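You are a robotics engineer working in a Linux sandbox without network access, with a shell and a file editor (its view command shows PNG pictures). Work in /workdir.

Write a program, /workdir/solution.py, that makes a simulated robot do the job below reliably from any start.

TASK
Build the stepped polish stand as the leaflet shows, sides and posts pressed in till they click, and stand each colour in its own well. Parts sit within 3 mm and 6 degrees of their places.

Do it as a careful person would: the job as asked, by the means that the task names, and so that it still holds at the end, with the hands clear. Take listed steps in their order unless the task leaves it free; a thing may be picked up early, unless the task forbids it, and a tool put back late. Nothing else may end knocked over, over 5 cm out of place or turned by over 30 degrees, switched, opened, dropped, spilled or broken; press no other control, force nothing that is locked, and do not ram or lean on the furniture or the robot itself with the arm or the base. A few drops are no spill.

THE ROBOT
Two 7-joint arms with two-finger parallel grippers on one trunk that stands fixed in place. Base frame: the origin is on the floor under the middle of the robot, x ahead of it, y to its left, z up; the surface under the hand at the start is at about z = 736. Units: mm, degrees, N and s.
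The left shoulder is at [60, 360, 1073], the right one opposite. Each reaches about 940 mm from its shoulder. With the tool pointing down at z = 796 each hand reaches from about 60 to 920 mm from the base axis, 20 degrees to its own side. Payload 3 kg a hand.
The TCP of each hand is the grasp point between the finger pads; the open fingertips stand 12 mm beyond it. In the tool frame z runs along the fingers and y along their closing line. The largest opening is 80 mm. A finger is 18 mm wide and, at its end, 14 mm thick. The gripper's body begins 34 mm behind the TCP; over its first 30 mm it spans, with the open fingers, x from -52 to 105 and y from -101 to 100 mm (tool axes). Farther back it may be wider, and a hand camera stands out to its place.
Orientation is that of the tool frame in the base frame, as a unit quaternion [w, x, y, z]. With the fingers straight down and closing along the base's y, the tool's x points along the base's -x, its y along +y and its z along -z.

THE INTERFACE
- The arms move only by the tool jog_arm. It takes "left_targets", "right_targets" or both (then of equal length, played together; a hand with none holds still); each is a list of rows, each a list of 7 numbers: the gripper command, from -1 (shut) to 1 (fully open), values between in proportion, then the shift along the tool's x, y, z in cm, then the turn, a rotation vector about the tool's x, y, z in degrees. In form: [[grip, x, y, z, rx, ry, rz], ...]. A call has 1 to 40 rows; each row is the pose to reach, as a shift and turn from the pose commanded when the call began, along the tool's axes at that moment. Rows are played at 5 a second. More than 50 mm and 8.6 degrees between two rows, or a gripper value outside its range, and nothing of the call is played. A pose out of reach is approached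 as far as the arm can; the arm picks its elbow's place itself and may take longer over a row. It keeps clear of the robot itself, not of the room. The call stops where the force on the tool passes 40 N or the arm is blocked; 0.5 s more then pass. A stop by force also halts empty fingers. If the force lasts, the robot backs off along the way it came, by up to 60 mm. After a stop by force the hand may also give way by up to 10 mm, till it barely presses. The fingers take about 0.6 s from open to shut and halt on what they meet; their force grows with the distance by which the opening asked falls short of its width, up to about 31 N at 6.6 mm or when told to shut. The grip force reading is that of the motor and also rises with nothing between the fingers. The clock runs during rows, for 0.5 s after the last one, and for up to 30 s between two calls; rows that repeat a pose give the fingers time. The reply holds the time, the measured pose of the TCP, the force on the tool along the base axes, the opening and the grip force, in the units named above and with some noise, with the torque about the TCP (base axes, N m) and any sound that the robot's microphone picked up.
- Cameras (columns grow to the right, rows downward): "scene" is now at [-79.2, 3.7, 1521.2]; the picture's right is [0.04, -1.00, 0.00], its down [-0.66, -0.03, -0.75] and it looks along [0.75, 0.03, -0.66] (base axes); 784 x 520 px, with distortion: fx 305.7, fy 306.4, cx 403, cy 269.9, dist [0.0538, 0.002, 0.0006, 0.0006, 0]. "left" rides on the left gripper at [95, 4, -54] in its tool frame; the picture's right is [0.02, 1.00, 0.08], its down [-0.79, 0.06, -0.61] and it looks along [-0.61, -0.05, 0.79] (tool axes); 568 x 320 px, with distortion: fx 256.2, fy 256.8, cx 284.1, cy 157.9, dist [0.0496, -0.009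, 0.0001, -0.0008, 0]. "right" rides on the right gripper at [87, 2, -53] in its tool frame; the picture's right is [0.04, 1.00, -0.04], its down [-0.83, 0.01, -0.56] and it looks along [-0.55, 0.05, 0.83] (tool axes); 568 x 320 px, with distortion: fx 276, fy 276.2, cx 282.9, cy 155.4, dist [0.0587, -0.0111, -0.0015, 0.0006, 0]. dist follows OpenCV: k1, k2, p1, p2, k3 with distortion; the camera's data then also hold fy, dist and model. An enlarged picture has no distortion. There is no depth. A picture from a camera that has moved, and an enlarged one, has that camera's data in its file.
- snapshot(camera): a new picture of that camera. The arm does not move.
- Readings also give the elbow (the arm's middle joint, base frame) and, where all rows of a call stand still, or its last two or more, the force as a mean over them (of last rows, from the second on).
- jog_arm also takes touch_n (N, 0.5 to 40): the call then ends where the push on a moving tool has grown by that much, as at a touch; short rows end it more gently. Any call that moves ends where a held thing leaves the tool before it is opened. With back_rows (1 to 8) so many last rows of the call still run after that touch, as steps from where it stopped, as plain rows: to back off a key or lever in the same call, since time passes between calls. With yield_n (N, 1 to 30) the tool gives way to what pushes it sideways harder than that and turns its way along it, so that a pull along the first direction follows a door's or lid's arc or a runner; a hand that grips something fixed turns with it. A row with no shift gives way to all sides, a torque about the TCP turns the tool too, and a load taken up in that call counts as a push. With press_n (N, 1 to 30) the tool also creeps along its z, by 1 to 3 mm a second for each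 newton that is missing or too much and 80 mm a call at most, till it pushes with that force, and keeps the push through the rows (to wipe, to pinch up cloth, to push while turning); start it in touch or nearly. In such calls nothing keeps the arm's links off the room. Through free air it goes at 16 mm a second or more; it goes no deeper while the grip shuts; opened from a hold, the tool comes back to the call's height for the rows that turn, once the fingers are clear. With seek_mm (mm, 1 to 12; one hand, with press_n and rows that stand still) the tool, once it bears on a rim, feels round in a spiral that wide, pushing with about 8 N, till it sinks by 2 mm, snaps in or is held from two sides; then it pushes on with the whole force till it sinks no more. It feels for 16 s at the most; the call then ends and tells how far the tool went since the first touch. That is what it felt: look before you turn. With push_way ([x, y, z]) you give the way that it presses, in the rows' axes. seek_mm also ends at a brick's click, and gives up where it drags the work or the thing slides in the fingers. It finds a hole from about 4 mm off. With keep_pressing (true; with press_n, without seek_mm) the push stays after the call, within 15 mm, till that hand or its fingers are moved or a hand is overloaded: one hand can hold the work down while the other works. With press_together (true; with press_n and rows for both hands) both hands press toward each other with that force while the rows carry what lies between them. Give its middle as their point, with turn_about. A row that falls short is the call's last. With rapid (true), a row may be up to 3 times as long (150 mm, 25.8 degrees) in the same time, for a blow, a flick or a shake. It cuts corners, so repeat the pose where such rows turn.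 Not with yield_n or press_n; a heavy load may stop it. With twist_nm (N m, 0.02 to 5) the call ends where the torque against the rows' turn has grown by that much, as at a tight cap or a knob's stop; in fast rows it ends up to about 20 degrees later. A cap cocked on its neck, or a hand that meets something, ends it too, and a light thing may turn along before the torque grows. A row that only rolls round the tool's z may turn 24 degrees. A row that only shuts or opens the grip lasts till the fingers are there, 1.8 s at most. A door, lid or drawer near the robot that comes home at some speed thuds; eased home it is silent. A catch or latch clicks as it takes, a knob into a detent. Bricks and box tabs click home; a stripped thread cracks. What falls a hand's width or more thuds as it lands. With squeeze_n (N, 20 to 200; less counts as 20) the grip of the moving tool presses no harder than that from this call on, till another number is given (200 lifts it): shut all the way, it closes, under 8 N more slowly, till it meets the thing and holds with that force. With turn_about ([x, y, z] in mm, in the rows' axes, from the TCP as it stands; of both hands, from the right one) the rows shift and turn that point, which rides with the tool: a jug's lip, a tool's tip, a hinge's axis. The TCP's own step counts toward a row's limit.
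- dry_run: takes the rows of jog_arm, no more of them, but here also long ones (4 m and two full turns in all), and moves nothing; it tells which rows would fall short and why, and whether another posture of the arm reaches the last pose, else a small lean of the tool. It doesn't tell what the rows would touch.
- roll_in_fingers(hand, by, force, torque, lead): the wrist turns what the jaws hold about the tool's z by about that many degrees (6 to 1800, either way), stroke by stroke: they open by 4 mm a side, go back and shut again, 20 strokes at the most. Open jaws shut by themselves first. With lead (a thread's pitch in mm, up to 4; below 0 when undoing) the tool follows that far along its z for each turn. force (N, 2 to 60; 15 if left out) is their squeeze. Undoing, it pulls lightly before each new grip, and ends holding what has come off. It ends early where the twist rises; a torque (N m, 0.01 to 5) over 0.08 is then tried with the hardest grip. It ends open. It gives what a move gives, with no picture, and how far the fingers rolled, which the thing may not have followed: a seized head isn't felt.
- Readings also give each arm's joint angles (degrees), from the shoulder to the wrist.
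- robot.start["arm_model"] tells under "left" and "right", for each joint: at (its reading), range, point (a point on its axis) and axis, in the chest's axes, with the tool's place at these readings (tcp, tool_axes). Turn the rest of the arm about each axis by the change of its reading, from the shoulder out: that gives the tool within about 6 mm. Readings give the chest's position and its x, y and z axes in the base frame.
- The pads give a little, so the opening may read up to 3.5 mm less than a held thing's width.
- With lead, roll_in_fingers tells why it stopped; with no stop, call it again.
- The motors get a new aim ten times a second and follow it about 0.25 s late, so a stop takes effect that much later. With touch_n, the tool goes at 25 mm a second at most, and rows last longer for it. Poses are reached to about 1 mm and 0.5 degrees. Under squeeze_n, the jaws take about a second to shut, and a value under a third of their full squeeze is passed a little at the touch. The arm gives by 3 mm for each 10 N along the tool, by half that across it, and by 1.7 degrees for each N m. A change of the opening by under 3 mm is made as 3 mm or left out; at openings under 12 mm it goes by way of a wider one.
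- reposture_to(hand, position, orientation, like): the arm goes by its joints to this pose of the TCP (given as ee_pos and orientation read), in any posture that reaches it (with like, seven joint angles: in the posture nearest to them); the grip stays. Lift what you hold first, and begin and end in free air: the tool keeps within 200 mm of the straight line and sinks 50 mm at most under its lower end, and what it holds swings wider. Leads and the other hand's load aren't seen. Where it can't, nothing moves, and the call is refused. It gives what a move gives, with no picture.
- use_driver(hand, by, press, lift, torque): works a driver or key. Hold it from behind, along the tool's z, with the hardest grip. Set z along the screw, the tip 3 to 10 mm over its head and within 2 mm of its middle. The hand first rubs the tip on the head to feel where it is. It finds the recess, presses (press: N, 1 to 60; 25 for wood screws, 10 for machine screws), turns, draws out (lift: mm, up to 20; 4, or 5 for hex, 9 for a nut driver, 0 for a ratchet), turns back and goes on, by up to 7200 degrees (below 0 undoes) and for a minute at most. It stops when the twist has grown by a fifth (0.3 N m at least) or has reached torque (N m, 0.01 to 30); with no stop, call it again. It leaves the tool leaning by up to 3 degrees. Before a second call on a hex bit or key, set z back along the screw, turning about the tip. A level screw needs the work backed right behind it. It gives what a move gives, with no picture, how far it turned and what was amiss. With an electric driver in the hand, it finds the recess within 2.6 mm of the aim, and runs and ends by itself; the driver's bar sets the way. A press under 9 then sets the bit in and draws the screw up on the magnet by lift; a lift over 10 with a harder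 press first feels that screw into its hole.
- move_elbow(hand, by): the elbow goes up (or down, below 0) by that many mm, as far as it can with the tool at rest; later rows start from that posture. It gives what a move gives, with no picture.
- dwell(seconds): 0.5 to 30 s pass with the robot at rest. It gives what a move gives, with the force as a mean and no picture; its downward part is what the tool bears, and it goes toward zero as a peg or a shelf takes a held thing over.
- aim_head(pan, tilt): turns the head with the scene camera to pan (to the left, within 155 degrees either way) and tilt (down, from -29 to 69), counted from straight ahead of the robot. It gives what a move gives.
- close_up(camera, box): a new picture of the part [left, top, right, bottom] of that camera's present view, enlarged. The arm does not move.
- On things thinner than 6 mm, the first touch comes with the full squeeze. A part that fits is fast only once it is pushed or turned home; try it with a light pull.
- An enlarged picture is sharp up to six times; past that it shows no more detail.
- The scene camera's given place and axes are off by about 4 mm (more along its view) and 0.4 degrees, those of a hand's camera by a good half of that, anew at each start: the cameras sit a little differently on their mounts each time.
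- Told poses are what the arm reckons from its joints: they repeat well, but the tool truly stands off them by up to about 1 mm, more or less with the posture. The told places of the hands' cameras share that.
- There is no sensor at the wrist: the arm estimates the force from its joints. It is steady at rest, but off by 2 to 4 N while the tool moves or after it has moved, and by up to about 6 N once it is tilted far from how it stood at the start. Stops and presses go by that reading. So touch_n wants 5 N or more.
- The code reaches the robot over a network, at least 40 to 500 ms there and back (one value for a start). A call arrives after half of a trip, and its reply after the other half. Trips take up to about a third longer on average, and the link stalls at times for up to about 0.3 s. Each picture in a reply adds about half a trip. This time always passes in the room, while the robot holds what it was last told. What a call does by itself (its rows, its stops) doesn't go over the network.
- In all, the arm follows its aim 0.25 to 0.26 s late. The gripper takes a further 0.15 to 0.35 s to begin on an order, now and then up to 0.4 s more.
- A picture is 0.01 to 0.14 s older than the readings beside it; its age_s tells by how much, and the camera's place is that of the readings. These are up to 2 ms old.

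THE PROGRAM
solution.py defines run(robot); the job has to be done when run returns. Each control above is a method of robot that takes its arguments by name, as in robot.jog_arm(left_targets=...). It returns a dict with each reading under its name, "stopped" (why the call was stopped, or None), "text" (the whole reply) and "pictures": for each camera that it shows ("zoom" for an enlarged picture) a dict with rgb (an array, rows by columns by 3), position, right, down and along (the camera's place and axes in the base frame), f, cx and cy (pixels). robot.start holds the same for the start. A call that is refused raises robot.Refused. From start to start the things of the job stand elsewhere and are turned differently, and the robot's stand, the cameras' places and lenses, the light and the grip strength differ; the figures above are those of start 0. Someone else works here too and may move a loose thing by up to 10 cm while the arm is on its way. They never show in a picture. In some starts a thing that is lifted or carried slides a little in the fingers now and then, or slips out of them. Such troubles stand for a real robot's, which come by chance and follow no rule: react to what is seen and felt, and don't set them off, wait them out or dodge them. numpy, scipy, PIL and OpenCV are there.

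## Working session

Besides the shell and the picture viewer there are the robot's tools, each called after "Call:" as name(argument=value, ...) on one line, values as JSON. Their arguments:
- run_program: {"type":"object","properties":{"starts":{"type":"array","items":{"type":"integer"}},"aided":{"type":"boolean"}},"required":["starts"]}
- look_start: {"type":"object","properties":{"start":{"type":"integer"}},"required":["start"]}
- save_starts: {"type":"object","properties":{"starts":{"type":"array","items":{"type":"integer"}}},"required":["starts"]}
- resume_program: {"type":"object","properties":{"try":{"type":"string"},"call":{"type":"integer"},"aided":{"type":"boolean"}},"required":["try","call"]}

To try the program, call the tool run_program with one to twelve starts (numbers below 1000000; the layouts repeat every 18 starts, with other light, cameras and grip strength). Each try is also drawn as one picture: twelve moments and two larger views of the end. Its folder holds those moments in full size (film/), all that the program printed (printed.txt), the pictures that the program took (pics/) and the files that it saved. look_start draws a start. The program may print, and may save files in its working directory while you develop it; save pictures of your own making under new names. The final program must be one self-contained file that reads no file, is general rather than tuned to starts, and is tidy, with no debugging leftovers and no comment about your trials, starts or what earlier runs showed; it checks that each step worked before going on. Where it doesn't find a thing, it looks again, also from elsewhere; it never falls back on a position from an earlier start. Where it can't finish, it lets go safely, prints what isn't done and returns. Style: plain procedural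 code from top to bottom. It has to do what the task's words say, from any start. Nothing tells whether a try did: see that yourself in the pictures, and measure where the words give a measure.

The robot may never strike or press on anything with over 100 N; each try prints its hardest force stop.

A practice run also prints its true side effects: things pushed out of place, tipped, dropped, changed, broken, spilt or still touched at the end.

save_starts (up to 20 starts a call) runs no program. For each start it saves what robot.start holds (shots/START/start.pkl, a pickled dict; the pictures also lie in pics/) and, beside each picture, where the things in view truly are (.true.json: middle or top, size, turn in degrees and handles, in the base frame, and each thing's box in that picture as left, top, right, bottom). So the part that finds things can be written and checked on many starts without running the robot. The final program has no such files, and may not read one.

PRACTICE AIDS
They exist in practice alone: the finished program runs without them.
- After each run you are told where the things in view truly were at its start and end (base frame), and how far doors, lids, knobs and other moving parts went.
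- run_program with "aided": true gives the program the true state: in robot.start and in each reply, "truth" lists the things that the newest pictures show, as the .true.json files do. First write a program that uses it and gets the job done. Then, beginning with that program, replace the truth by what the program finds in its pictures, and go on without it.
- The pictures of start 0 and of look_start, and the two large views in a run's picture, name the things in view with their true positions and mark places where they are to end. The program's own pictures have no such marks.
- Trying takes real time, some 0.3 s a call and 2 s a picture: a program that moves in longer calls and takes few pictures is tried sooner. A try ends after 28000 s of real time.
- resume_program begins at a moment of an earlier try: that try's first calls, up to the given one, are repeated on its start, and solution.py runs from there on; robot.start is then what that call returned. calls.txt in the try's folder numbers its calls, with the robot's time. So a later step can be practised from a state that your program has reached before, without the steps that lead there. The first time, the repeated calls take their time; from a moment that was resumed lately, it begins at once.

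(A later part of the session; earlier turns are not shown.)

```bash
cd /workdir/dev && sed -n 90,130p src/b_vision.py; cat src/c_motion.py src/d_survey.py
```

```text
    return (abs(wrapped(hue - middle)) < width) & (saturation > 0.24) & (value > 18)


def edge_distance(view):
    """For each direction, every pixel's distance to the nearest edge that runs that way."""
    if view.edge_distance is None:
        lifted = np.sqrt((view.image + 8) * 255)
        gx, gy = (cv2.Sobel(lifted, cv2.CV_32F, *order) for order in ((1, 0), (0, 1)))
        channel = (gx * gx + gy * gy).argmax(2)[..., None]
        gx, gy = (np.take_along_axis(g, channel, 2)[..., 0] for g in (gx, gy))
        least = max(14, 3 * np.percentile(np.hypot(gx, gy), 35))
        edges = cv2.Canny(gx.astype(np.int16), gy.astype(np.int16), least, 1.5 * least,
                          L2gradient=True) > 0
        direction = np.degrees(np.arctan2(gx, -gy))
        maps = []
        for k in range(DIRECTIONS):
            alike = abs(wrapped(2 * direction - 360 * k / DIRECTIONS)) < 400 / DIRECTIONS
            maps.append(cv2.distanceTransform(np.uint8(~(edges & alike)), cv2.DIST_L2, 3))
        view.edge_distance = np.array(maps)
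    return view.edge_distance


# ---------------------------------------------------------------- matching shapes to pictures

def outline(kind, poses, view, every=1):
    """The edge samples of a shape at each pose: points, directions, and which face the camera."""
    edges, size = SHAPES[kind].edges[::every], size_of(kind)
    R, origin = poses[:, :3, :3], poses[:, None, :3, 3]
    sight = unit((view.T[:3, 3] - origin) @ R - edges[:, :3] * size)
    points = (edges[:, :3] + edges[:, 12:] * unit(np.cross(edges[:, 3:6], sight))) * size
    facing = np.maximum((sight * edges[:, 6:9]).sum(-1), (sight * edges[:, 9:12]).sum(-1)) > 0.06
    facing = (facing | (edges[:, 12] != 0)) & (abs((sight * edges[:, 3:6]).sum(-1)) < 0.99)
    back = R.transpose(0, 2, 1)
    return points @ back + origin, edges[:, 3:6] @ back, facing


def hidden(points, view, part):
    """Which of a part's points lie behind a hand, another part or the part itself."""
    blocks = view.hands + [(p.T, boxes_of(p.kind)) for p in job.parts
                           if p is not part and not p.kind == part.kind == 'base']
    if part.kind == 'side':


# ---------------------------------------------------------------- the arms: reach and room

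SHOULDER = {'left': np.array([60.0, 360, 1073]), 'right': np.array([60.0, -360, 1073])}
OWN_SIDE = {'left': 1, 'right': -1}
OTHER = {'left': 'right', 'right': 'left'}
DOWN = turn(Y, 180)
AMPLE = 25  # more room than this is not looked for


class Setback(Exception):
    """A step did not go as planned; it may be tried again."""


def wrist_of(hand, T):
    """Where the last link ends, and where the wrist is when it points at the shoulder."""
    link = T[:3, 3] - 207 * T[:3, 2]
    inward = SHOULDER[hand] - link
    return link, link + 88 * unit(inward - (inward @ T[:3, 2]) * T[:3, 2])


def spare_reach(hand, T):
    return 719 - np.linalg.norm(wrist_of(hand, T)[1] - SHOULDER[hand])


def drawn_in(hand, T, by=0.0):
    """The pose, brought nearer to the shoulder by so much, and further if out of reach."""
    inward = (SHOULDER[hand] - T[:3, 3]) * (1, 1, 0)
    T = shift(np.clip(np.linalg.norm(inward) - 430, 0, by) * unit(inward)) @ T
    return shift(1.1 * max(0, 3 - spare_reach(hand, T)) * unit(inward)) @ T


def attitude(hand, T):
    """The tool's lean from upright, as a rotation vector, and its roll against the arm."""
    lean = unit(np.array([T[1, 2], -T[0, 2], 0])) * np.degrees(np.arccos(np.clip(-T[2, 2], -1, 1)))
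    yaw = bearing(-(turn(-lean) @ T)[:3, 0])
    middle = -45 * OWN_SIDE[hand]  # of the last joint's range
    return lean, wrapped(yaw - bearing(T[:3, 3] - SHOULDER[hand]) - middle)


def from_attitude(hand, position, lean, roll):
    yaw = roll + bearing(position - SHOULDER[hand]) - 45 * OWN_SIDE[hand]
    return shift(position) @ turn(lean) @ turn(Z, yaw) @ DOWN


def wrist_joints(hand, T):
    """The wrist's downward bend, and the last joint's turn from its middle, with the elbow up."""
    reach = wrist_of(hand, T)[1] - SHOULDER[hand]
    length, level = np.linalg.norm(reach), unit(np.cross(Z, reach))
    droop = np.degrees(np.arccos(min(1, (length ** 2 + 393 ** 2 - 327 ** 2) / (786 * length)))) + 12
    bend = np.degrees(np.arcsin(apply(turn(level, droop + 90), reach) @ T[:3, 2] / length))
    forearm = apply(turn(level, droop * min(1, 1.2 - max(0, reach @ T[:3, 2] / length))), reach)
    return bend, wrapped(bearing(-forearm @ T[:3, :3]) + 45 * OWN_SIDE[hand])


def strain(hand, T):
    """How near the arm is to the ends of its range at that pose; inf if beyond them."""
    spare = spare_reach(hand, T)
    if spare < 3:
        return np.inf
    bend, roll = wrist_joints(hand, T)
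    if bend < -14 or abs(roll) > 158:
        return np.inf
    return 3 * np.exp(-spare / 20) + (max(0, abs(roll) - 110) / 30) ** 2 + (max(0, 18 - bend) / 18) ** 2


def obstacles(*left_out):
    """Points on all known parts but those given."""
    clouds = [points_of(part.kind, part.T) for part in job.parts if part not in left_out]
    return np.vstack([np.zeros((1, 3))] + clouds)


def room_for(boxes, T, cloud):
    """The distance from boxes at that pose to the cloud's points and to the mat."""
    local = (cloud - T[:3, 3]) @ T[:3, :3]
    near = ((local > boxes[:, 0].min(0) - AMPLE) & (local < boxes[:, 1].max(0) + AMPLE)).all(1)
    lowest = T[2, 3] + (boxes * T[2, :3]).min(1).sum(1).min()
    return min(AMPLE, gap_to(boxes, local[near]), lowest - job.floor)


def clearance(hand, T, opening, cloud, load=None):
    """The room round the hand, the wrist and the load, which is a kind and its pose in the tool."""
    boxes = hand_boxes(hand, opening)
    boxes[6:] += [[-3], [3]]
    link, wrist = wrist_of(hand, T)
    sideways, forearm = np.cross(T[:3, 2], unit(wrist - link)), unit(SHOULDER[hand] - wrist)
    balls = np.array([link, link - 50 * T[:3, 2]] + [wrist + a * sideways + b * forearm
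                                                     for a in (-65, 0, 65) for b in (0, 90)])
    squares = (cloud * cloud).sum(1) - 2 * balls @ cloud.T + (balls * balls).sum(1)[:, None]
    room = min(room_for(boxes, T, cloud),
               min(np.sqrt(abs(squares.min())), balls[:, 2].min() - job.floor) - 62)
    return min(room, room_for(boxes_of(load[0]), T @ load[1], cloud)) if load else room


def between(A, B, distance, angle):
    """Poses on the straight way from A to B, at most so far apart; A itself is left out."""
    step = step_between(A, B)
    length, bend = apart(A, B)
    count = int(np.ceil(max(length / distance, bend / angle, 0.1)))
    return [A @ from_step(step * k / count) for k in range(1, count + 1)]


def swing(hand, A, B):
    """Poses from A to B that roll the way that the last joint allows."""
    (lean0, roll0), (lean1, roll1) = attitude(hand, A), attitude(hand, B)
    shares = np.linspace(0, 1, int(abs(roll1 - roll0) / 45) + 3)[1:]
    return [from_attitude(hand, A[:3, 3] + k * (B[:3, 3] - A[:3, 3]), lean0 + k * (lean1 - lean0),
                          roll0 + k * (roll1 - roll0)) for k in shares]


def route(hand, A, B, opening, cloud, load=None):
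    """A clear way from A to B, up, in, across, out and down, as a list of legs; or None."""
    ends = [(T[:3, 3], clearance(hand, T, opening, cloud, load) - 1.5) for T in (A, B)]
    low = min(A[2, 3], B[2, 3])
    options = itertools.product((0, 35, 70, 110, 150, 200, 260), (0, 70, 160), (0, 70, 160))
    options = sorted(options, key=lambda o: 2 * o[0] + o[1] + o[2])
    for wanted, (rise, back_a, back_b) in itertools.product((18, 7), options):
        a, b = (shift(0, 0, max(0, low + rise - T[2, 3])) @ T for T in (A, B))
        inner_a, inner_b = drawn_in(hand, a, back_a), drawn_in(hand, b, back_b)
        legs = [[drawn_in(hand, a)], [inner_a], swing(hand, inner_a, inner_b),
                [drawn_in(hand, b)], [B]]
        corners = [A] + [T for leg in legs for T in leg]
        poses = (T for P, Q in zip(corners, corners[1:]) for T in between(P, Q, 12, 5))
        if all(clearance(hand, T, opening, cloud, load)
               >= min(wanted, *(room + 0.06 * max(0, np.linalg.norm(T[:3, 3] - at) - 60)
                                for at, room in ends))
               and spare_reach(hand, T) > 2 for T in poses):
            return [leg for before, leg in zip([[A]] + legs, legs)
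                    if len(leg) > 1 or apart(before[-1], leg[0])[0] > 0.01]
    return None


# ---------------------------------------------------------------- the arms: moving

def rows_for(hand, poses, opening):
    steps = [step_between(job.aim[hand], T) for T in poses]
    return [[min(opening / 40 - 1, 1), *(s[:3] / 10).tolist(), *s[3:].tolist()] for s in steps]


def in_reach(hand, poses):
    try:
        reply = job.robot.dry_run(**{hand + '_targets': rows_for(hand, poses, job.opening[hand])})
    except job.robot.Refused:
        return False
    return 'fall short' not in reply['text']


def feel_grip():
    """Make sure that a held part is still between the fingers, and bring its pose up to date."""
    held = job.held
    if held and abs(finger_gap(held.hand) - held.width) > 3:
        note('LOST', finger_gap(held.hand), held.width)
        job.held = None
        raise Setback('the %s is not in the fingers' % held.part.kind)
    if held:
        held.part.T = tool_pose(held.hand) @ inverse(held.T)


def play(hand, poses, opening=None, **options):
    """Run the hand through poses that lie a row apart."""
    if opening is not None:
        job.opening[hand] = float(opening)
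    for first in range(0, len(poses), 40):
        batch = poses[first:first + 40]
        rows = rows_for(hand, batch, job.opening[hand])
        job.reply = job.robot.jog_arm(**{hand + '_targets': rows}, **options)
        for l in job.reply['text'].split('\n'):
            if 'heard' in l and 'snap' not in l: note('HEARD', l)
        cut_short = job.reply['stopped'] or 'out of reach' in job.reply['text']
        job.aim[hand] = tool_pose(hand) if cut_short else batch[-1]
        feel_grip()
        if cut_short:
            raise Setback(job.reply['stopped'] or 'the %s arm fell short' % hand)


def move(hand, goal, pace=12, opening=None, **options):
    """Go straight to a pose, by so many mm a row."""
    return play(hand, between(job.aim[hand], goal, pace, min(pace * 2, 8)), opening, **options)


def set_fingers(hand, opening):
    play(hand, [job.aim[hand]], opening)


def follow(hand, legs, opening=None):
    poses = [job.aim[hand]]
    for leg in legs:
        for T in leg:
            poses += between(poses[-1], T, 32, 8)
        poses.append(poses[-1])  # a pause, so that the corner is not cut
    play(hand, poses[1:], opening)
    distance, angle = apart(job.aim[hand], tool_pose(hand))
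    if distance > 2 or angle > 1:
        job.aim[hand] = tool_pose(hand)
    if distance > 6 or angle > 3:
        raise Setback('the %s hand did not arrive' % hand)


def travel(hand, goal, opening=None):
    """Take the hand, with what it holds, to a pose in free air."""
    held = job.held if job.held and job.held.hand == hand else None
    width = finger_gap(hand) if opening is None else opening
    legs = route(hand, job.aim[hand], goal, width, obstacles(held and held.part),
                 held and (held.part.kind, inverse(held.T)))
    if legs is None:
        raise Setback('there is no clear way for the %s hand' % hand)
    follow(hand, legs, opening)


def park(hand):
    """Take the hand out of the other one's way and out of the head camera's view."""
    goal = shift(SHOULDER[hand]) @ turn(Z, job.pan + 10 * OWN_SIDE[hand]) @ shift(490, 0, -10) @ DOWN
    if abs(job.reply[hand + '_joint angles'][4]) > 100:  # the wrist has turned over
        travel(hand, drawn_in(hand, shift((goal - job.aim[hand])[2, 3] * Z) @ job.aim[hand], 100))
        x, y, z, w = Rotation.from_matrix(goal[:3, :3]).as_quat().tolist()
        job.reply = job.robot.reposture_to(hand=hand, position=goal[:3, 3].tolist(),
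                                           orientation=[w, x, y, z], like=[0, 0, 0, 130, 0, 55, 0])
        note('REPOSTURE', job.reply[hand + '_joint angles'])
        job.aim[hand] = tool_pose(hand)
    if apart(job.aim[hand], goal)[0] > 5:
        travel(hand, goal)


def park_both():
    for hand in sorted(HANDS, key=lambda hand: job.aim[hand][2, 3]):
        park(hand)


def viewpoint(hand, point, roll, height):
    """A pose, that high over a point, from which the hand's camera looks at it."""
    outward = unit((point - SHOULDER[hand]) * (1, 1, 0))
    T = from_attitude(hand, point + height * Z, 18 * np.cross(outward, Z), roll)
    camera = T @ job.mount[hand]
    aimed_at = camera[:3, 3] + camera[:3, 2] * (point[2] - camera[2, 3]) / camera[2, 2]
    return drawn_in(hand, drawn_in(hand, shift(point - aimed_at) @ T), 15)


# ---------------------------------------------------------------- the stand and its places

KIT = {'ledge': 3, 'sign': 1, 'bottle': 12, 'side': 2, 'post': 2}


def leaflet_steps():
    """The places to fill, as one list for each step of the leaflet."""
    def slot(name, kind, *offset, on=None):
        return Record(name=name, kind=kind, offset=np.array(offset, float), on=on, part=None,
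                      colour=None)

    ends, tiers = (('left', 1), ('right', -1)), ('bottom', 'middle', 'top')
    sides = [slot(end + ' side', 'side', GROOVE_X, s * GROOVE_Y, SEAT_FLOOR) for end, s in ends]
    posts = [slot(end + ' post', 'post', SOCKET_X, s * SOCKET_Y, SEAT_FLOOR) for end, s in ends]
    sign = [slot('sign', 'sign', SOCKET_X, 0, SEAT_FLOOR + FORK_FLOOR)]
    ledges = [slot(tier + ' ledge', 'ledge', GROOVE_X + x, 0, SEAT_FLOOR + z)
              for tier, (x, z) in zip(tiers, STEPS)]
    rows = [[slot('bottle %d of the %s' % (k + 1, ledge.name), 'bottle', 0, y, WELL_FLOOR, on=ledge)
             for k, y in enumerate(WELLS_Y)] for ledge in ledges[::-1]]
    return [sides, posts, sign, ledges] + rows


def seat_of(slot):
    return (slot.on.part if slot.on else job.base).T @ shift(slot.offset * job.scale)


def stand():
    return [job.base] + [part for part in job.parts if part.placed]


def loose(kinds=KIT):
    return [part for part in job.parts if part.kind in kinds and not part.placed]


def missing(kind):
    return KIT[kind] - sum(part.kind == kind for part in job.parts)


def empty(slots):
    return [slot for slot in slots if slot.part is None]


def upright(part):
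    return part.T[2, 2] > 0.9


def on_mat(x, y, z=0.0):
    return apply(job.mat, np.array([x, y, z]))


# ---------------------------------------------------------------- getting to know the work

def look_at(hand, point, roll, height):
    park(OTHER[hand])
    travel(hand, viewpoint(hand, point, -roll * OWN_SIDE[hand], height), 80)
    return snapshot(hand)


def get_bearings():
    """Find the base and the leaflet, and calibrate the three cameras on the base."""
    park_both()
    job.parts, job.wide = [], snapshot('scene')
    job.base, view = find_base(job.wide)
    if job.base is None:
        raise Setback('the base was not found')
    job.parts, job.mat = [job.base], job.base.T
    look_at_leaflet()
    views = [look_at(hand, on_mat(0, 0), roll, 240) for hand in HANDS for roll in (115, -75)]
    if calibrate(job.base, [view] + views) < 0.7:
        raise Setback('the pictures of the base do not agree')
    job.mat = job.base.T
    job.grasps = {kind: grasps_of(kind) for kind in KIT}


def colour_of(part, points, views):
    """The colour that the head's camera sees at points of a part; None if they are hidden."""
    for view in views:
        pixels = project(view, points)
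        seen = in_picture(view, pixels) & ~hidden(points, view, part)
        if view.camera == 'scene' and seen.mean() > 0.6:
            return np.median(view.image[cells(view, pixels[seen])], 0)
    return None


def disc(radius):
    return np.vstack([ring(0, 0, share * radius, 10)[:, :3] for share in (0.3, 0.65, 1)])


def look_at_leaflet():
    """Find the leaflet, and note the colour that its view from above shows in each well."""
    park_both()
    view = close_up(job.wide, np.array([on_mat(130, -370), on_mat(130, 370), on_mat(420, 0, 280)]))
    job.parts = [part for part in job.parts if part.kind != 'leaflet']
    leaflet = find_leaflet(view)
    if leaflet is None:
        raise Setback('the leaflet was not found')
    job.parts.append(leaflet)
    for slot in job.slots:
        if slot.on and slot.colour is None and len(job.parts) > 2:
            x, y, _ = (slot.on.offset + slot.offset + disc(5)).T
            slot.colour = colour_of(leaflet, apply(leaflet.T, on_chart(x, y)), [view])


def look_from_head():
    """Close pictures of the mat's right, middle and left, with the hands out of the way."""
    park_both()
    return [close_up(job.wide, apply(job.mat, grid((-190, 150), (y - 170, y + 170), (0, 150))))
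            for y in (-270, 0, 270)]


def follow_stand(views):
    """Bring the stand's pose up to date, also if it has been moved."""
    known, parts = job.base.T, stand()
    if is_gone(job.base, views):
        near = np.concatenate([shifted(known @ turn(Z, yaw), (120, 120, 0), 5)
                               for yaw in range(-30, 31, 3)])
        base = new_part('base', best_poses('base', near, views[1], 5, 1)[0])
        for part in parts:
            part.T = base.T @ inverse(known) @ part.T
    score = fit(parts, views, job.base.T, (3, 3, 0, 0, 0, 2))
    note('stand from head', score, step_between(known, job.base.T))
    if score < 0.45:
        raise Setback('the stand was not found')


def survey():
    """Bring all that is known of the table up to date, and look for what is missing."""
    held = job.held and job.held.part
    views = look_from_head()
    follow_stand(views)
    job.parts = [part for part in job.parts
                 if part not in loose() or part is held or not is_gone(part, views)]
    for x, y, roll, fallen in ((0, 270, 30, False), (-60, 130, 90, True), (40, 330, -60, True)):
        if not any(map(missing, KIT)):
            break
        views += [look_at(hand, on_mat(x, y * OWN_SIDE[hand]), roll, 260) for hand in HANDS
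                  if not held or hand != job.held.hand]
        for lying, kind in itertools.product({False, fallen}, KIT):
            if missing(kind):
                find(kind, views, missing(kind), lying)
        note('missing', {kind: missing(kind) for kind in KIT if missing(kind)})
    for bottle in loose(['bottle']):
        if bottle.colour is None and upright(bottle):
            top = apply(bottle.T, (disc(6) + CAP_TOP * Z) * job.scale)
            bottle.colour = colour_of(bottle, top, views)
    job.floor = job.mat[2, 3] - 3


def shades(things):
    """Tinge and lightness of the things' colours, each against that of all; nan if not seen."""
    logs = np.log([[np.nan] * 3 if thing.colour is None else thing.colour + 12 for thing in things])
    logs -= np.nanmean(logs, 0)
    light = logs.mean(1, keepdims=True)
    return np.c_[(logs - light) / np.nanstd(logs - light), light / np.nanstd(light)]


def parts_for(slot):
    """The loose parts that belong in a place."""
    if slot.kind != 'bottle':
        return loose([slot.kind])
    wells, bottles = ([x for x in things if x.kind == 'bottle'] for things in (job.slots, job.parts))
    unlike = np.nan_to_num(((shades(wells)[:, None] - shades(bottles)) ** 2).sum(-1))
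    return [bottles[b] for w, b in zip(*linear_sum_assignment(unlike))
            if wells[w] is slot and not bottles[b].placed]


def begin(robot):
    vars(job).clear()
    job.robot, job.reply, job.pan = robot, robot.start, robot.start['head pan, tilt'][0]
    job.correction = {camera: np.eye(4) for camera in ('scene',) + HANDS}
    job.aim = {hand: tool_pose(hand) for hand in HANDS}
    job.opening = {hand: 80.0 for hand in HANDS}
    job.mount = {hand: inverse(tool_pose(hand)) @ camera_pose(robot.start['pictures'][hand])
                 for hand in HANDS}
    job.parts, job.scale = [], 1.0
    job.held = job.way_back = job.base = job.grasps = None
    job.steps = leaflet_steps()
    job.slots = sum(job.steps, [])
    job.floor = 940  # nothing on the table is taller; it becomes the mat once the parts are known
```

```bash
cd /workdir/dev && cat src/e_plan.py src/f_work.py
```

```text
# ---------------------------------------------------------------- planning a transfer

DEPTH = {'side': 12, 'post': 12, 'sign': 18, 'ledge': 12, 'bottle': 10}  # from rim to seat
SYMMETRY = {'side': 1, 'post': 2, 'sign': 1, 'ledge': 2, 'bottle': 24}
GIVE = {'side': (X, 2.5), 'post': (Z, 4), 'sign': (Y, 4)}  # half a part's play in its holder
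LIFT = 26  # takes a part out of its holder


def grasp_choices(kind, tilt):
    """Where the fingers can close on a part, with the tool so much tilted about their line.

    Each is the TCP's place, the tool's yaw, the width held, the room that the open fingers
    need beside it, how poor a hold it is, and whether the part can be seated that way.
    """
    s, (sin, cos) = job.scale, (np.sin(np.radians(tilt)), np.cos(np.radians(tilt)))
    tips = 12 * cos + 9 * abs(sin)  # how far the fingers reach below the TCP
    if kind == 'side':
        return ([((0, 0, z * s), yaw, 9 * s, 8, cost, abs(tilt) <= 35)
                 for z, cost in ((47, 0), (52, 0.5)) for yaw in (0, 180)]
                + [((47 * s, 0, 79 * s), yaw, 47 * s, 6, 0.5, False) for yaw in (90, 270)])
    if kind == 'post':
        return [((0, 0, z * s), yaw, 16 * s, 12, 0, abs(tilt) <= 40)
                for z in (158, 135) for yaw in (0, 90)]
    if kind == 'sign':
        return [((0, y * s, 46 * s), yaw, 5 * s, 20, abs(y) / 50, abs(tilt) <= 40)
                for y in range(-90, 91, 30) for yaw in (90, 270)]
    if kind == 'bottle':
        return [((0, 0, CAP_TOP * s - 6), 0, 16.6 * s, 6, 0, True)]
    across = [((0, y * s, tips + 1.5), 90, 44 * s, 8, abs(y) / 40, True)
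              for y in (0, -30, 30, -60, 60, -102, 102)]
    web = 42 * s - 2 * np.sqrt((15.5 * s) ** 2 - 81)  # with a finger in each of two wells
    return across + [((8 * sin, 0, WELL_FLOOR * s + tips + 0.7), 0, web, 9, 1 + abs(tilt) / 15, True)
                     ] * (abs(tilt) <= 20)


def grasps_of(kind):
    """All the grasps that leave room between the part and the hand's body."""
    own, found = points_of(kind, np.eye(4)), []
    for hand, tilt in itertools.product(HANDS, range(-60, 61, 10 if kind == 'bottle' else 5)):
        for point, yaw, width, margin, cost, seats in grasp_choices(kind, tilt):
            T = shift(point) @ turn(Z, yaw) @ turn(Y, 180 + tilt)
            foot = inverse(T @ job.mount[hand])[:3, 3]
            seats = seats and (kind != 'post' or abs(foot[1] / foot[2]) < 0.48)
            if gap_to(hand_boxes(hand, width)[6:], apply(inverse(T), own)) > 3:
                found.append(Record(hand=hand, T=T, width=width, opening=width + margin,
                                    cost=cost + (tilt / 45) ** 2, seats=seats))
    return found


def holds_at(kind, T, cloud, grasps, taking=False):
    """For each of the grasps, the two easiest ways to hold a part at that pose.

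    A way is a spin of the part: one that leaves it as it is or, when it is taken, one that the
    closing fingers may give it.
    """
    spins = [(turn(Z, 360 * k / SYMMETRY[kind]), 0) for k in range(SYMMETRY[kind])]
    if taking and kind in GIVE:
        axis, play = GIVE[kind]
        spins = [(spin @ turn(axis, k * play), 1.2 * abs(k)) for spin, _ in spins for k in range(-2, 3)]
    table = {}
    for grasp in grasps:
        ways = []
        for spin, cost in spins:
            cost += grasp.cost / 2 + strain(grasp.hand, T @ spin @ grasp.T)
            room = cost < np.inf and clearance(grasp.hand, T @ spin @ grasp.T, grasp.opening, cloud)
            if room > 1:
                ways.append(Record(cost=cost + 5 / room, spin=spin,
                                   opening=grasp.opening + np.clip(room - 3, 0, 3)))
        if ways:
            table[grasp] = sorted(ways, key=lambda way: way.cost)[:2]
    return table


def ways_to_take(part, cloud):
    if job.held:
        return {job.held: [Record(cost=0)]}
    return holds_at(part.kind, part.T, cloud, job.grasps[part.kind], True)


def ways_to_seat(slot, cloud, grasps):
    return holds_at(slot.kind, seat_of(slot), cloud, [grasp for grasp in grasps if grasp.seats])


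def easiest(table):
    return sorted(table, key=lambda grasp: table[grasp][0].cost)[:10]


def transfers(part, takes, target, puts, slot=None, extra=0.0):
    """The transfers of a part whose grasp suits both ends."""
    return [Record(part=part, grasp=grasp, take=take, put=put, slot=slot, target=target,
                   cost=take.cost + put.cost + extra)
            for grasp in takes if grasp in puts for take in takes[grasp] for put in puts[grasp]]


def direct(part, slot, cloud):
    takes = ways_to_take(part, cloud)
    return transfers(part, takes, seat_of(slot), ways_to_seat(slot, cloud, takes), slot)


def resting_places(kind, cloud):
    """Free, level places near the robot: in front of the base, or on it."""
    boxes, places = boxes_of(kind), []
    yaws = range(0, 360 // SYMMETRY[kind], 30)
    for x, y, yaw in itertools.product((-148, -122, -62, -20), (-50, 0, 50), yaws):
        T = shift(job.scale * np.array([x, y, BASE_TOP if x > -92 else 0])) @ turn(Z, yaw)
        xs, ys, _ = points_of(kind, T).T / job.scale
        level = max(-xs.min(), abs(ys).max()) < 88 and xs.max() < 60 if x > -92 else xs.min() > -164
        T = (job.base.T if x > -92 else job.mat) @ T
        above = cloud[cloud[:, 2] > T[2, 3] + 2]
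        if level and gap_to(boxes, apply(inverse(T), above)) > 7:
            places.append(T)
    return places


def detours(part, slot, later):
    """Transfers of a part to a place from which it can be seated among the later obstacles."""
    cloud, found = obstacles(part), []
    takes, seats = ways_to_take(part, cloud), ways_to_seat(slot, later, job.grasps[part.kind])
    for T in resting_places(part.kind, later) if takes and seats else ():
        onward = transfers(part, holds_at(part.kind, T, later, easiest(seats)), None, seats)
        if onward:
            puts = holds_at(part.kind, T, cloud, easiest(takes))
            found += transfers(part, takes, T, puts, extra=min(plan.cost for plan in onward))
    return found


def set_downs(part):
    """Transfers of a part to any place where it can stand."""
    cloud = obstacles(part)
    takes = ways_to_take(part, cloud)
    return [plan for T in resting_places(part.kind, cloud)
            for plan in transfers(part, takes, T, holds_at(part.kind, T, cloud, easiest(takes)))]


def standoff(hand, T, opening, cloud, own):
    """The shift that takes the open hand from a grasp straight out into the clear; or None."""
    both, back, best = np.vstack([cloud, own]), -T[:3, 2], (0.5, None)
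    for way in (back, unit(back + Z), Z, unit(back * (1, 1, 0.4))):
        way = unit(way - (way @ T[:3, 1]) * T[:3, 1])
        for distance in (40, 55, 75):
            out = shift(distance * way) @ T
            if spare_reach(hand, out) > 3 and clearance(hand, out, opening, own) > 12:
                rooms = [clearance(hand, P, opening, both) for P in between(T, out, 5, 5)]
                merit = min(rooms) * (1 + min(rooms[-1], 12) / 12)
                if merit > 1.15 * best[0]:
                    best = merit, shift(distance * way)
                break
    return best[1]


def hover_over(kind, target, tool):
    """Where the tool holds a part, over its place and a little aside, while both are looked at."""
    inward = tool[:3, 1] * np.sign(tool[:3, 1] @ (job.base.T - target)[:3, 3])
    aside = {'side': 22 * inward, 'post': 22 * inward, 'sign': -12 * target[:3, 0],
             'ledge': -5 * target[:3, 0], 'bottle': 0}[kind]
    return shift((DEPTH[kind] + 10) * Z + aside) @ tool


def workable(plan):
    """Complete a transfer with its ways in and out; False if the hand can't go all the way."""
    part, grasp, hand = plan.part, plan.grasp, plan.grasp.hand
    cloud, last = obstacles(part), plan.target @ plan.put.spin @ grasp.T
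    hover = hover_over(part.kind, plan.target, last)
    first = lifted = job.aim[hand]
    if not job.held:
        first = part.T @ plan.take.spin @ grasp.T
        lifted = shift(LIFT * Z) @ first
    if any(spare_reach(hand, T) < 2 or clearance(hand, T, grasp.width, cloud) < 0.5
           for T in between(first, lifted, 9, 5) + between(last, hover, 8, 5)):
        return False
    plan.way_out = standoff(hand, last, plan.put.opening, cloud, points_of(part.kind, plan.target))
    come = [[]]
    if not job.held:
        plan.way_in = standoff(hand, first, plan.take.opening, cloud, points_of(part.kind, part.T))
        come = plan.way_in is not None and route(hand, job.aim[hand], plan.way_in @ first,
                                                 plan.take.opening, obstacles())
    if plan.way_out is None or not come:
        return False
    carry = route(hand, lifted, hover, grasp.width, cloud, (part.kind, inverse(grasp.T)))
    if not carry:
        return False
    park(OTHER[hand])
    return in_reach(hand, sum(come, []) + [first, lifted] + sum(carry, []) + [last, plan.way_out @ last])


def choose(plans):
    plans = sorted(plans, key=lambda plan: plan.cost + 2 * plan.part.tried.count(plan.grasp))
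    return next((plan for plan in plans[:20] + plans[20:200:6] if workable(plan)), None)


def next_transfer():
    """What to move next: a part into a place of the present step or, failing that, nearer."""
    sides, posts, (sign,), ledges = job.steps[:4]
    if len(stand()) == 1 and not job.held:
        for part in parts_for(sign):  # the sides and posts may bar the way to it
            later = np.vstack([obstacles(part)] + [points_of(slot.kind, seat_of(slot))
                                                   for slot in sides + posts])
            if not any(plan.cost < 6 for plan in direct(part, sign, later)):
                plan = choose(detours(part, sign, later))
                if plan:
                    return plan
    step = next(filter(empty, job.steps))
    for search, slot in itertools.product((direct, detours), empty(step)[:1 if step is ledges else None]):
        parts = [part for part in parts_for(slot) if not job.held or part is job.held.part]
        plan = choose(sum((search(part, slot, obstacles(part)) for part in parts), []))
        if plan:
            return plan
    plan = job.held and choose(set_downs(job.held.part))
    if not plan:
        raise Setback('no way was found to fetch the ' + empty(step)[0].name)
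    return plan


# ---------------------------------------------------------------- moving a part

CLICKS = ('side', 'post')
PLAY = {'side': 0.5, 'post': 0.5, 'sign': 1.2, 'ledge': 1.2, 'bottle': 1.5}  # at the rim, each way
PROBES = 30


def steer(hand, goal, point, **options):
    """Go slowly to a pose, and correct by the readings until a point that rides along is there."""
    move(hand, goal, 5, **options)
    for _ in range(3):
        off = point - apply(tool_pose(hand) @ inverse(goal), point)
        note('steer', off)
        if max(abs(off) * (1, 1, 0.4)) < 0.3:
            break
        move(hand, shift(0.75 * off) @ job.aim[hand], **options)


def lower(hand, by, pace):
    """Lower the hand's aim by so much; gives how far the hand stays behind."""
    height = tool_pose(hand)[2, 3]
    move(hand, shift(-by * Z) @ job.aim[hand], pace)
    note('lower', by, 'lag', tool_pose(hand)[2, 3] - height + by, job.reply[hand + '_force'], [l for l in job.reply['text'].split('\n') if 'heard' in l])
    return tool_pose(hand)[2, 3] - height + by


def pick(plan):
    part, grasp, hand = plan.part, plan.grasp, plan.grasp.hand
    expected, grip = part.T, plan.take.spin @ grasp.T
    part.tried.append(grasp)
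    travel(hand, plan.way_in @ expected @ grip, plan.take.opening)
    view = snapshot(hand)
    for other in loose():
        if apart(other.T, expected)[0] < 170 and is_gone(other, [view]):
            raise Setback('a %s is no longer where it was' % other.kind)
    score = refit(part, [view])
    note('pick look', score, step_between(expected, part.T))
    if score < 0.48 or apart(expected, part.T)[0] > 6:
        raise Setback('the %s does not stand as expected' % part.kind)
    goal = part.T @ grip
    job.way_back = hand, plan.way_in @ goal, plan.take.opening
    move(hand, plan.way_in @ goal)
    steer(hand, goal, goal[:3, 3], touch_n=9)
    set_fingers(hand, 0)
    slack = step_between(goal, tool_pose(hand)) * (1, 0, 1, 0, 1, 0)  # the jaws centre the rest
    note('gap', finger_gap(hand), grasp.width, 'slack', slack, job.reply[hand + '_force'])
    job.held = Record(**dict(vars(grasp), part=part, T=grasp.T @ from_step(slack)))
    feel_grip()
    move(hand, shift(LIFT * Z) @ goal, 5)
    job.way_back = None


def look_in_hand(view):
    """See how the held part lies in the fingers; it may have slid or turned between them."""
    held, part, tool = job.held, job.held.part, tool_pose(job.held.hand)
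    expected = part.T
    score = fit([part], [view], tool, (0.5, 0.3, 0.5, 0.15, 0.5, 0.15), (2, 1.2, 0.8, 0.8))
    slips = grid(np.arange(-14, 15, 2), [0], np.arange(-14, 15, 2), [0], np.arange(-20, 21, 2), [0])
    poses = tool @ np.array([from_step(slip) for slip in slips]) @ inverse(held.T)
    best = score + 0.1, part.T
    alt = []
    for part.T in best_poses(part.kind, poses, view, 2, 4):
        found = fit([part], [view], tool, (2, 0.3, 2, 0.15, 2, 0.15))
        alt.append(found)
        best = max(best, (found, part.T), key=lambda result: result[0])
    part.T = best[1]
    note('in hand', score, np.array(alt), 'slip', step_between(tool, part.T @ held.T), 'foot', step_between(expected, part.T)[:3])
    held.T = inverse(part.T) @ tool
    if best[0] < 0.4 or apart(expected, part.T)[0] > 4 or apart(expected, part.T)[1] > 4:
        raise Setback('the %s has slipped in the fingers' % part.kind)


def look_at_stand(view):
    """Bring the stand's pose up to date, as this hand sees it."""
    risen = job.base.T[2, 3] - job.mat[2, 3]
    for part in stand():
        part.T = shift(-risen * Z) @ part.T
    before = job.base.T
    score = fit(stand(), [view], job.base.T, (1, 1, 0.3, 0, 0, 0.3))
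    note('stand', score, step_between(job.mat, job.base.T))
    if score < 0.45:
        raise Setback('the stand is no longer where it was')


def thread_in(target):
    """Feel the held part past the rim of its place with light touches, and take it to the seat."""
    hand, kind = job.held.hand, job.held.part.kind
    depth = DEPTH[kind] * job.scale
    for k in range(PROBES):
        above = turn(Z, 137.5 * k)[:3, 0] * 0.55 * PLAY[kind] * k ** 0.5 + (depth + 2) * Z
        if k == 0:
            move(hand, shift(above + 4 * Z) @ target @ job.held.T, 6)
        steer(hand, shift(above) @ target @ job.held.T, target[:3, 3] + above)
        lag = lower(hand, 5.5, 1)
        note('probe', k, step_between(target, job.held.part.T))
        if lag < 1.5:
            note('IN', kind, k)
            if lower(hand, depth - 3.5, 2) > 3:
                raise Setback('the %s jams' % kind)
            return
        lower(hand, -5.5, 3)
    raise Setback('the %s does not go in' % kind)


def press_home():
    """Press harder by stages until the part clicks, and ease off again."""
    hand = job.held.hand
    seated, at_rest = job.aim[hand], job.reply[hand + '_force'][2]
    for by in (6, 4, 3, 3, 3, 3, 2, 2):
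        if 'snap' in job.reply['text'] or job.reply[hand + '_force'][2] - at_rest > 30:
            break
        lower(hand, by, 2)
    clicked = 'snap' in job.reply['text']
    move(hand, seated, 4)
    if not clicked:
        raise Setback('the %s did not click' % job.held.part.kind)


def place(plan):
    part, slot, held, hand = plan.part, plan.slot, job.held, plan.grasp.hand
    target, spin = plan.target, plan.put.spin
    travel(hand, hover_over(part.kind, target, target @ spin @ held.T))
    view = snapshot(hand)
    look_in_hand(view)
    if slot:
        look_at_stand(view)
        if slot.on:
            before = slot.on.part.T
            score = fit([slot.on.part], [view], slot.on.part.T, (0.3, 0.3, 0, 0, 0, 0.2), (1.2, 0.8))
            note('ledge', score, step_between(before, slot.on.part.T))
        target = seat_of(slot)
    job.way_back = hand, shift(LIFT * Z) @ target @ spin @ held.T, plan.put.opening
    if slot:
        held.seats = False  # should this fail, the part is set down and taken anew
        thread_in(target @ spin)
        if part.kind in CLICKS:
            press_home()
    else:
        steer(hand, shift(2 * Z) @ target @ spin @ held.T, target[:3, 3] + 2 * Z)
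        lower(hand, 2.8, 1)
    part.T, job.held = target, None
    job.way_back = hand, plan.way_out @ job.aim[hand], plan.put.opening
    back_off()
    if slot:
        check_seat(part, slot, snapshot(hand))


def check_seat(part, slot, view):
    look_at_stand(view)
    part.T = seat = seat_of(slot)
    score = fit([part], [view], seat, (1, 1, 0.5, 0.5, 0.5, 0.5))
    note('after', score, step_between(seat, part.T))
    if score < 0.4 or apart(seat, part.T)[0] > 2.5 or apart(seat, part.T)[1] > 5:
        raise Setback('the %s is not seated' % slot.name)
    part.T, part.placed, slot.part = seat, True, part


def back_off():
    """Draw a hand that is among the parts back into the clear."""
    if job.way_back:
        (hand, goal, opening), job.way_back = job.way_back, None
        if not job.held:
            set_fingers(hand, opening)
        move(hand, goal, 6)


def transfer(plan):
    g = plan.grasp
    note('PLAN', plan.slot.name if plan.slot else 'stage ' + plan.part.kind, g.hand, 'cost', plan.cost, 'at', g.T[:3, 3], 'tilt', np.degrees(np.arcsin(g.T[2, 0])), 'w', g.width)
    if not job.held:
        pick(plan)
    place(plan)


# ---------------------------------------------------------------- the job

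SETBACKS = 12


def raise_hands():
    back_off()
    for hand in HANDS:
        if job.grasps and job.aim[hand][2, 3] < job.floor + 240:
            travel(hand, drawn_in(hand, shift(0, 0, job.floor + 250 - job.aim[hand][2, 3]) @ job.aim[hand], 60))


def build():
    raise_hands()
    if job.grasps is None:
        get_bearings()
        note('scale', job.scale * 100)
    survey()
    while empty(job.slots):
        if any(slot.on and slot.colour is None for slot in job.slots):
            look_at_leaflet()
        transfer(next_transfer())
    park_both()


def run(robot):
    begin(robot)
    for _ in range(SETBACKS):
        try:
            build()
            break
        except (Setback, robot.Refused) as setback:
            note('SETBACK', setback)
    for slot in empty(job.slots):
        print('Not done: the ' + slot.name)
    look_from_head()
```

```bash
cd /workdir/dev && cat build.py debug.py env.py brief.py show.py sub.py t11.py; ls jobs ../runs; nproc; free -g
```

```text
import glob,sys,pickle,base64,zlib
def source(): return ''.join(open(f).read() for f in sorted(glob.glob('/workdir/dev/src/*.py')))
if __name__=='__main__':
    s=source()
    for a in sys.argv[1:]:
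        if a.startswith('state='):
            d,n=a[6:].split(':'); L,S=pickle.load(open(f'/workdir/runs/{d}/log.pkl','rb')); k=max(k for k in S if k<=int(n))
            s+=f'''

def restore_state(robot):
    import pickle, base64, zlib, io
    class U(pickle.Unpickler):
        def find_class(s, m, n): return Record if n == 'SimpleNamespace' else super().find_class(m, n)
    vars(job).update(U(io.BytesIO(zlib.decompress(base64.b64decode({base64.b64encode(zlib.compress(S[k]))!r})))).load())
    job.robot = robot; job.reply = robot.dwell(seconds=0.5); job.aim = {{h: tool_pose(h) for h in HANDS}}
    job.grasps = {{kind: grasps_of(kind) for kind in KIT}}
'''
        else: s+='\n\n'+open(f'/workdir/dev/{a}.py').read()
    open('/workdir/solution.py','w').write(s); print(len(s.split('\n')),'lines')
import pickle, time as _time, traceback
np.set_printoptions(precision=2, suppress=True, linewidth=200)
import types
Record.__reduce__ = lambda s: (types.SimpleNamespace, (), vars(s))
_LOG = []; _SNAP = {}
class _Spy:
    def __init__(s, robot): s._r = robot; s.start = robot.start; s.Refused = robot.Refused; s._keep('start', {}, robot.start)
    def _keep(s, name, kw, r):
        r = dict(r); r['pictures'] = {c: {k: v for k, v in p.items() if k != 'rgb'} for c, p in r.get('pictures', {}).items()}
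        _LOG.append((name, kw, r))
    def __getattr__(s, name):
        def call(**kw):
            if name in ('snapshot', 'close_up'): _snap()
            r = getattr(s._r, name)(**kw); s._keep(name, kw, r); return r
        return call
def _snap():
    _SNAP[len(_LOG)] = pickle.dumps({k: (Record(**dict(vars(v), rgb=None, image=None, edge_distance=None)) if k == 'wide' else v) for k, v in vars(job).items() if k not in ('robot', 'reply', 'grasps')})
def note(*a): print('[%d %.0fs]' % (len(_LOG) - 1, job.reply['time_s']), *[np.round(x, 2) if isinstance(x, (float, np.ndarray, np.floating)) else x for x in a])
_run = run
def run(robot):
    t = _time.process_time()
    try: _run(_Spy(robot))
    except Exception: print(traceback.format_exc())
    finally:
        pickle.dump((_LOG, _SNAP), open('log.pkl', 'wb')); print('cpu', round(_time.process_time() - t)); print(' ' * 3000)
import sys,pickle,time; sys.path.insert(0,'/workdir/dev')
from build import source
open('/tmp/sol.py','w').write(source())
exec(compile(source(),'/tmp/sol.py','exec'),globals())
from mont import mont
np.set_printoptions(precision=2,suppress=True,linewidth=200)
def note(*a): print(*[np.round(x,2) if isinstance(x,(float,np.ndarray,np.floating)) else x for x in a])
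import io
class _U(pickle.Unpickler):
    def find_class(s,m,n): return Record if n=='SimpleNamespace' else super().find_class(m,n)
def loads(b): return _U(io.BytesIO(b)).load()
def load(f): return loads(open(f,'rb').read())
def draw(view,parts=None,k=1):
    im=cv2.resize(np.clip(view.rgb,0,255).astype(np.uint8),None,fx=k,fy=k,interpolation=cv2.INTER_CUBIC)
    for p in parts or job.parts:
        pts,ac,off,px=measure(p,view,.8); ok=abs(np.nan_to_num(off,nan=9))<np.hypot(.8*px,.4)
        for u,o in zip(project(view,pts),ok): cv2.circle(im,tuple(int(v) for v in np.rint(((u+.5)*k-.5)*8)),10,(0,255,0) if o else (0,80,255),-1,cv2.LINE_AA,3)
    return im
def xya(T): return np.r_[T[:3,3],bearing(T[:3,0])]
import glob
from PIL import Image
class Log:
    "a logged run: Log(dir).view(i) gives the view of the i-th picture call"
    def __init__(s,d):
        d='/workdir/runs/'+d; s.L,s.S=load(d+'/log.pkl'); s.files=[f for f in sorted(glob.glob(d+'/pics/*.png')) if '/000_' not in f]
        s.pics=[i for i,l in enumerate(s.L) if i and l[2].get('pictures')]; s.d=d
        s.files.sort(key=lambda f:int(f.split('/')[-1].split('_')[0]))
        s.start=s.L[0][2]; s.Refused=Exception
    def reply(s,n): return next(l[2] for l in s.L[n::-1] if 'left_ee_pos' in l[2])
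    def restore(s,i):
        import io
        n=s.pics[i]; vars(job).update(loads(s.S[n])); job.reply=s.reply(n)
    def view(s,i):
        n=s.pics[i]; job.reply=s.reply(n); name,kw,r=s.L[n]
        p=dict(next(iter(r['pictures'].values()))); p['rgb']=np.array(Image.open(s.files[i]).convert('RGB'))
        return make_view(kw['camera'],p)
import sys,re,glob
for d in sorted(sum((glob.glob('/workdir/runs/'+a) for a in sys.argv[1:]),[]),key=lambda d:(d.split('_start')[0],int(d.split('start')[-1]))):
    t=open(d+'/printed.txt').read(); L=t.split('\n')
    def mn(k): 
        v=[float(x) for x in re.findall(r'\] '+k+r' ([\d.]+)',t)]; return f'{k} {min(v):.2f}' if v else ''
    print('==',d.split('/')[-1],'probes',' '.join(a[:2]+b for a,b in re.findall(r'IN (\w+) (\d+)',t)),'|',*[mn(k) for k in ('pick look','in hand','stand','after')],'|',*re.findall(r'cpu \d+',t))
    plan=''; last=None
    for i,l in enumerate(L):
        if 'PLAN' in l: plan=l.split('PLAN')[1].split(' cost')[0]
        if any(k in l for k in ('SETBACK','LOST','HEARD','Error','missing {\'')):
            if l.split(']')[-1]!=last: print('   ',l[:150],'<',plan)
            last=l.split(']')[-1]
    n=[l for l in L if l.startswith('Not done')]
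    if n: print('   ',len(n),n[0][:150])
from env import *
# usage: show.py run cols k call...   draws the state after the picture was used
G=Log(sys.argv[1]); cols=int(sys.argv[2]); k=float(sys.argv[3]); ims=[]
for n in map(int,sys.argv[4:]):
    i=G.pics.index(n); G.restore(i); v=G.view(i); im=draw(v,None,k); cv2.putText(im,str(n),(5,20),0,.7,(255,255,0),2); ims.append(im)
h=max(i.shape[0] for i in ims); w=max(i.shape[1] for i in ims); R=-(-len(ims)//cols); M=np.zeros((R*h,cols*w,3),np.uint8)
for j,im in enumerate(ims): M[j//cols*h:j//cols*h+im.shape[0],j%cols*w:j%cols*w+im.shape[1]]=im
Image.fromarray(M).save('/tmp/m.png')
def sub(p,*pairs):
    p='/workdir/dev/src/'+p; s=open(p).read()
    for a,b in pairs:
        assert s.count(a)>=1,(p,a); s=s.replace(a,b)
    open(p,'w').write(s)
def redef(p,text,*old):
    "replace top-level functions (first one named in text, plus those in old) by text"
    import re
    p='/workdir/dev/src/'+p; s=open(p).read(); names=list(old)+re.findall(r'^def (\w+)',text,re.M); at=None
    for n in names:
        m=re.search(r'^def %s\(.*?(?=^\S|\Z)'%n,s[:],re.M|re.S)
        m=re.search(r'^def %s\(.*\n(?:(?:[ ].*)?\n)*'%n,s,re.M)
        if m:
            s=s[:m.start()]+('@@@\n' if at is None else '')+s[m.end():]; at=1
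    assert at,names
    s=s.replace('@@@\n',text.strip('\n')+'\n\n\n'); open(p,'w').write(s.rstrip('\n')+'\n')
from env import *
import env
def show(p):
    g=p.grasp; first=p.part.T@p.take.spin@g.T; last=p.target@p.put.spin@g.T
    return f"{p.part.kind[:4]}{'' if p.slot else '>'}:{g.hand[0]}{p.cost:.1f}/t{np.degrees(np.arccos(-g.T[2,2])):.0f}"+('' if p.part.kind=='bottle' else f"/w{g.width:.0f}/y{g.T[1,3]:.0f}/r{spare_reach(g.hand,first):.0f},{spare_reach(g.hand,last):.0f}")
def fake_park(h): job.aim[h]=shift(SHOULDER[h]) @ turn(Z, job.pan + 10 * OWN_SIDE[h]) @ shift(490, 0, -10) @ DOWN
env.park=fake_park; env.in_reach=lambda h,P:len(P)<=40
if __name__=='__main__':
  N=int(sys.argv[1])
  for st in sys.argv[2:]:
    vars(job).update(load(f"jobs/job{st}.pkl")); [setattr(p,"tried",[]) for p in job.parts]; job.floor=job.base.T[2,3]-3; print('==',st,round(xya(job.base.T)[3]),end=' ')
    job.steps=leaflet_steps(); job.slots=sum(job.steps,[]); job.grasps={k:grasps_of(k) for k in KIT}
    for h in HANDS: fake_park(h)
    rng=np.random.default_rng(int(st)); C=rng.uniform(20,200,(12,3))
    for x,c in zip(job.slots[8:],C): x.colour=c
    for x,c in zip(loose(['bottle']),rng.permutation(C)): x.colour=c
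    t=time.time(); n=0
    while len(stand())<=N and n<30:
        n+=1
        try: p=next_transfer()
        except Setback as e: print('FAIL',e,end=''); break
        print(show(p),end=' '); p.part.T=p.target; job.aim[p.grasp.hand]=p.way_out@p.target@p.put.spin@p.grasp.T
        if p.slot: p.slot.part=p.part; p.part.placed=True
    print(f' {time.time()-t:.0f}s',flush=True)
../runs:
002_start0
004_start1
004_start10
004_start11
004_start12
004_start2
004_start3
004_start4
004_start5
004_start6
004_start7
004_start8
004_start9
005_start0
006_start0
007_start0
008_start0
009_start0
010_start0
011_start0
012_start0
013_start0
013_start6
013_start8
014_start13
014_start14
014_start15
014_start16
014_start17
014_start8
015_start0
015_start1
015_start10
015_start11
015_start12
015_start2
015_start3
015_start5
015_start6
015_start7
015_start8
015_start9
016_start0
017_start0
018_start1
018_start2
018_start3
018_start4
018_start5
018_start6
018_start7
018_start8
019_start2
020_start1
020_start2
020_start7

jobs:
job0.pkl
job1.pkl
job10.pkl
job11.pkl
job12.pkl
job13.pkl
job14.pkl
job15.pkl
job16.pkl
job17.pkl
job2.pkl
job3.pkl
job5.pkl
job7.pkl
job9.pkl
2
               total        used        free      shared  buff/cache   available
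Mem:               3           0           3           0           0           3
Swap:              0           0           0
```

```bash
cd /workdir/dev && python3 brief.py '020*'; python3 show.py 020_start1 3 1.2 512 520 575 584 682 768
```

```text
== 020_start1 probes si0 si0 po0 po0 si0 le0 le0 le0 bo0 bo0 bo8 bo0 bo0 bo0 bo0 bo0 bo0 bo0 bo0 bo0 | pick look 0.65 in hand 0.00 stand 0.65 after 0.00 | cpu 187
    [249 428s] SETBACK the side does not go in <  left side right
    [512 898s] SETBACK the bottle has slipped in the fingers <  bottle 2 of the top ledge right
    [682 1199s] SETBACK the bottle 4 of the top ledge is not seated <  bottle 4 of the top ledge right
    [692 1224s] missing {'bottle': 3} <  bottle 4 of the top ledge right
    [768 1337s] SETBACK a bottle is no longer where it was <  bottle 2 of the middle ledge left
    [921 1607s] SETBACK no way was found to fetch the bottle 4 of the bottom ledge <  bottle 3 of the bottom ledge right
    1 Not done: the bottle 4 of the bottom ledge
== 020_start2 probes si0 si0 po0 po0 si0 le0 le0 le0 bo0 bo0 bo0 bo0 bo0 bo0 bo0 bo0 bo0 bo0 bo0 bo2 | pick look 0.47 in hand 0.33 stand 0.73 after 0.68 | cpu 148
    [339 548s] SETBACK the right arm fell short <  bottle 1 of the top ledge right
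    [592 949s] SETBACK the bottle has slipped in the fingers <  bottle 4 of the bottom ledge right
    [755 1161s] SETBACK the bottle does not go in <  bottle 4 of the bottom ledge right
    [773 1200s] SETBACK a bottle is no longer where it was <  bottle 4 of the bottom ledge left
    [803 1250s] SETBACK the bottle does not stand as expected <  bottle 4 of the bottom ledge left
    [813 1267s] SETBACK a bottle is no longer where it was <  bottle 4 of the bottom ledge left
== 020_start7 probes si1 | pick look 0.91 in hand 0.92 stand 0.96 after 0.93 | cpu 230
    [175 230s] SETBACK no way was found to fetch the left side <  right side right
    19 Not done: the left side
```

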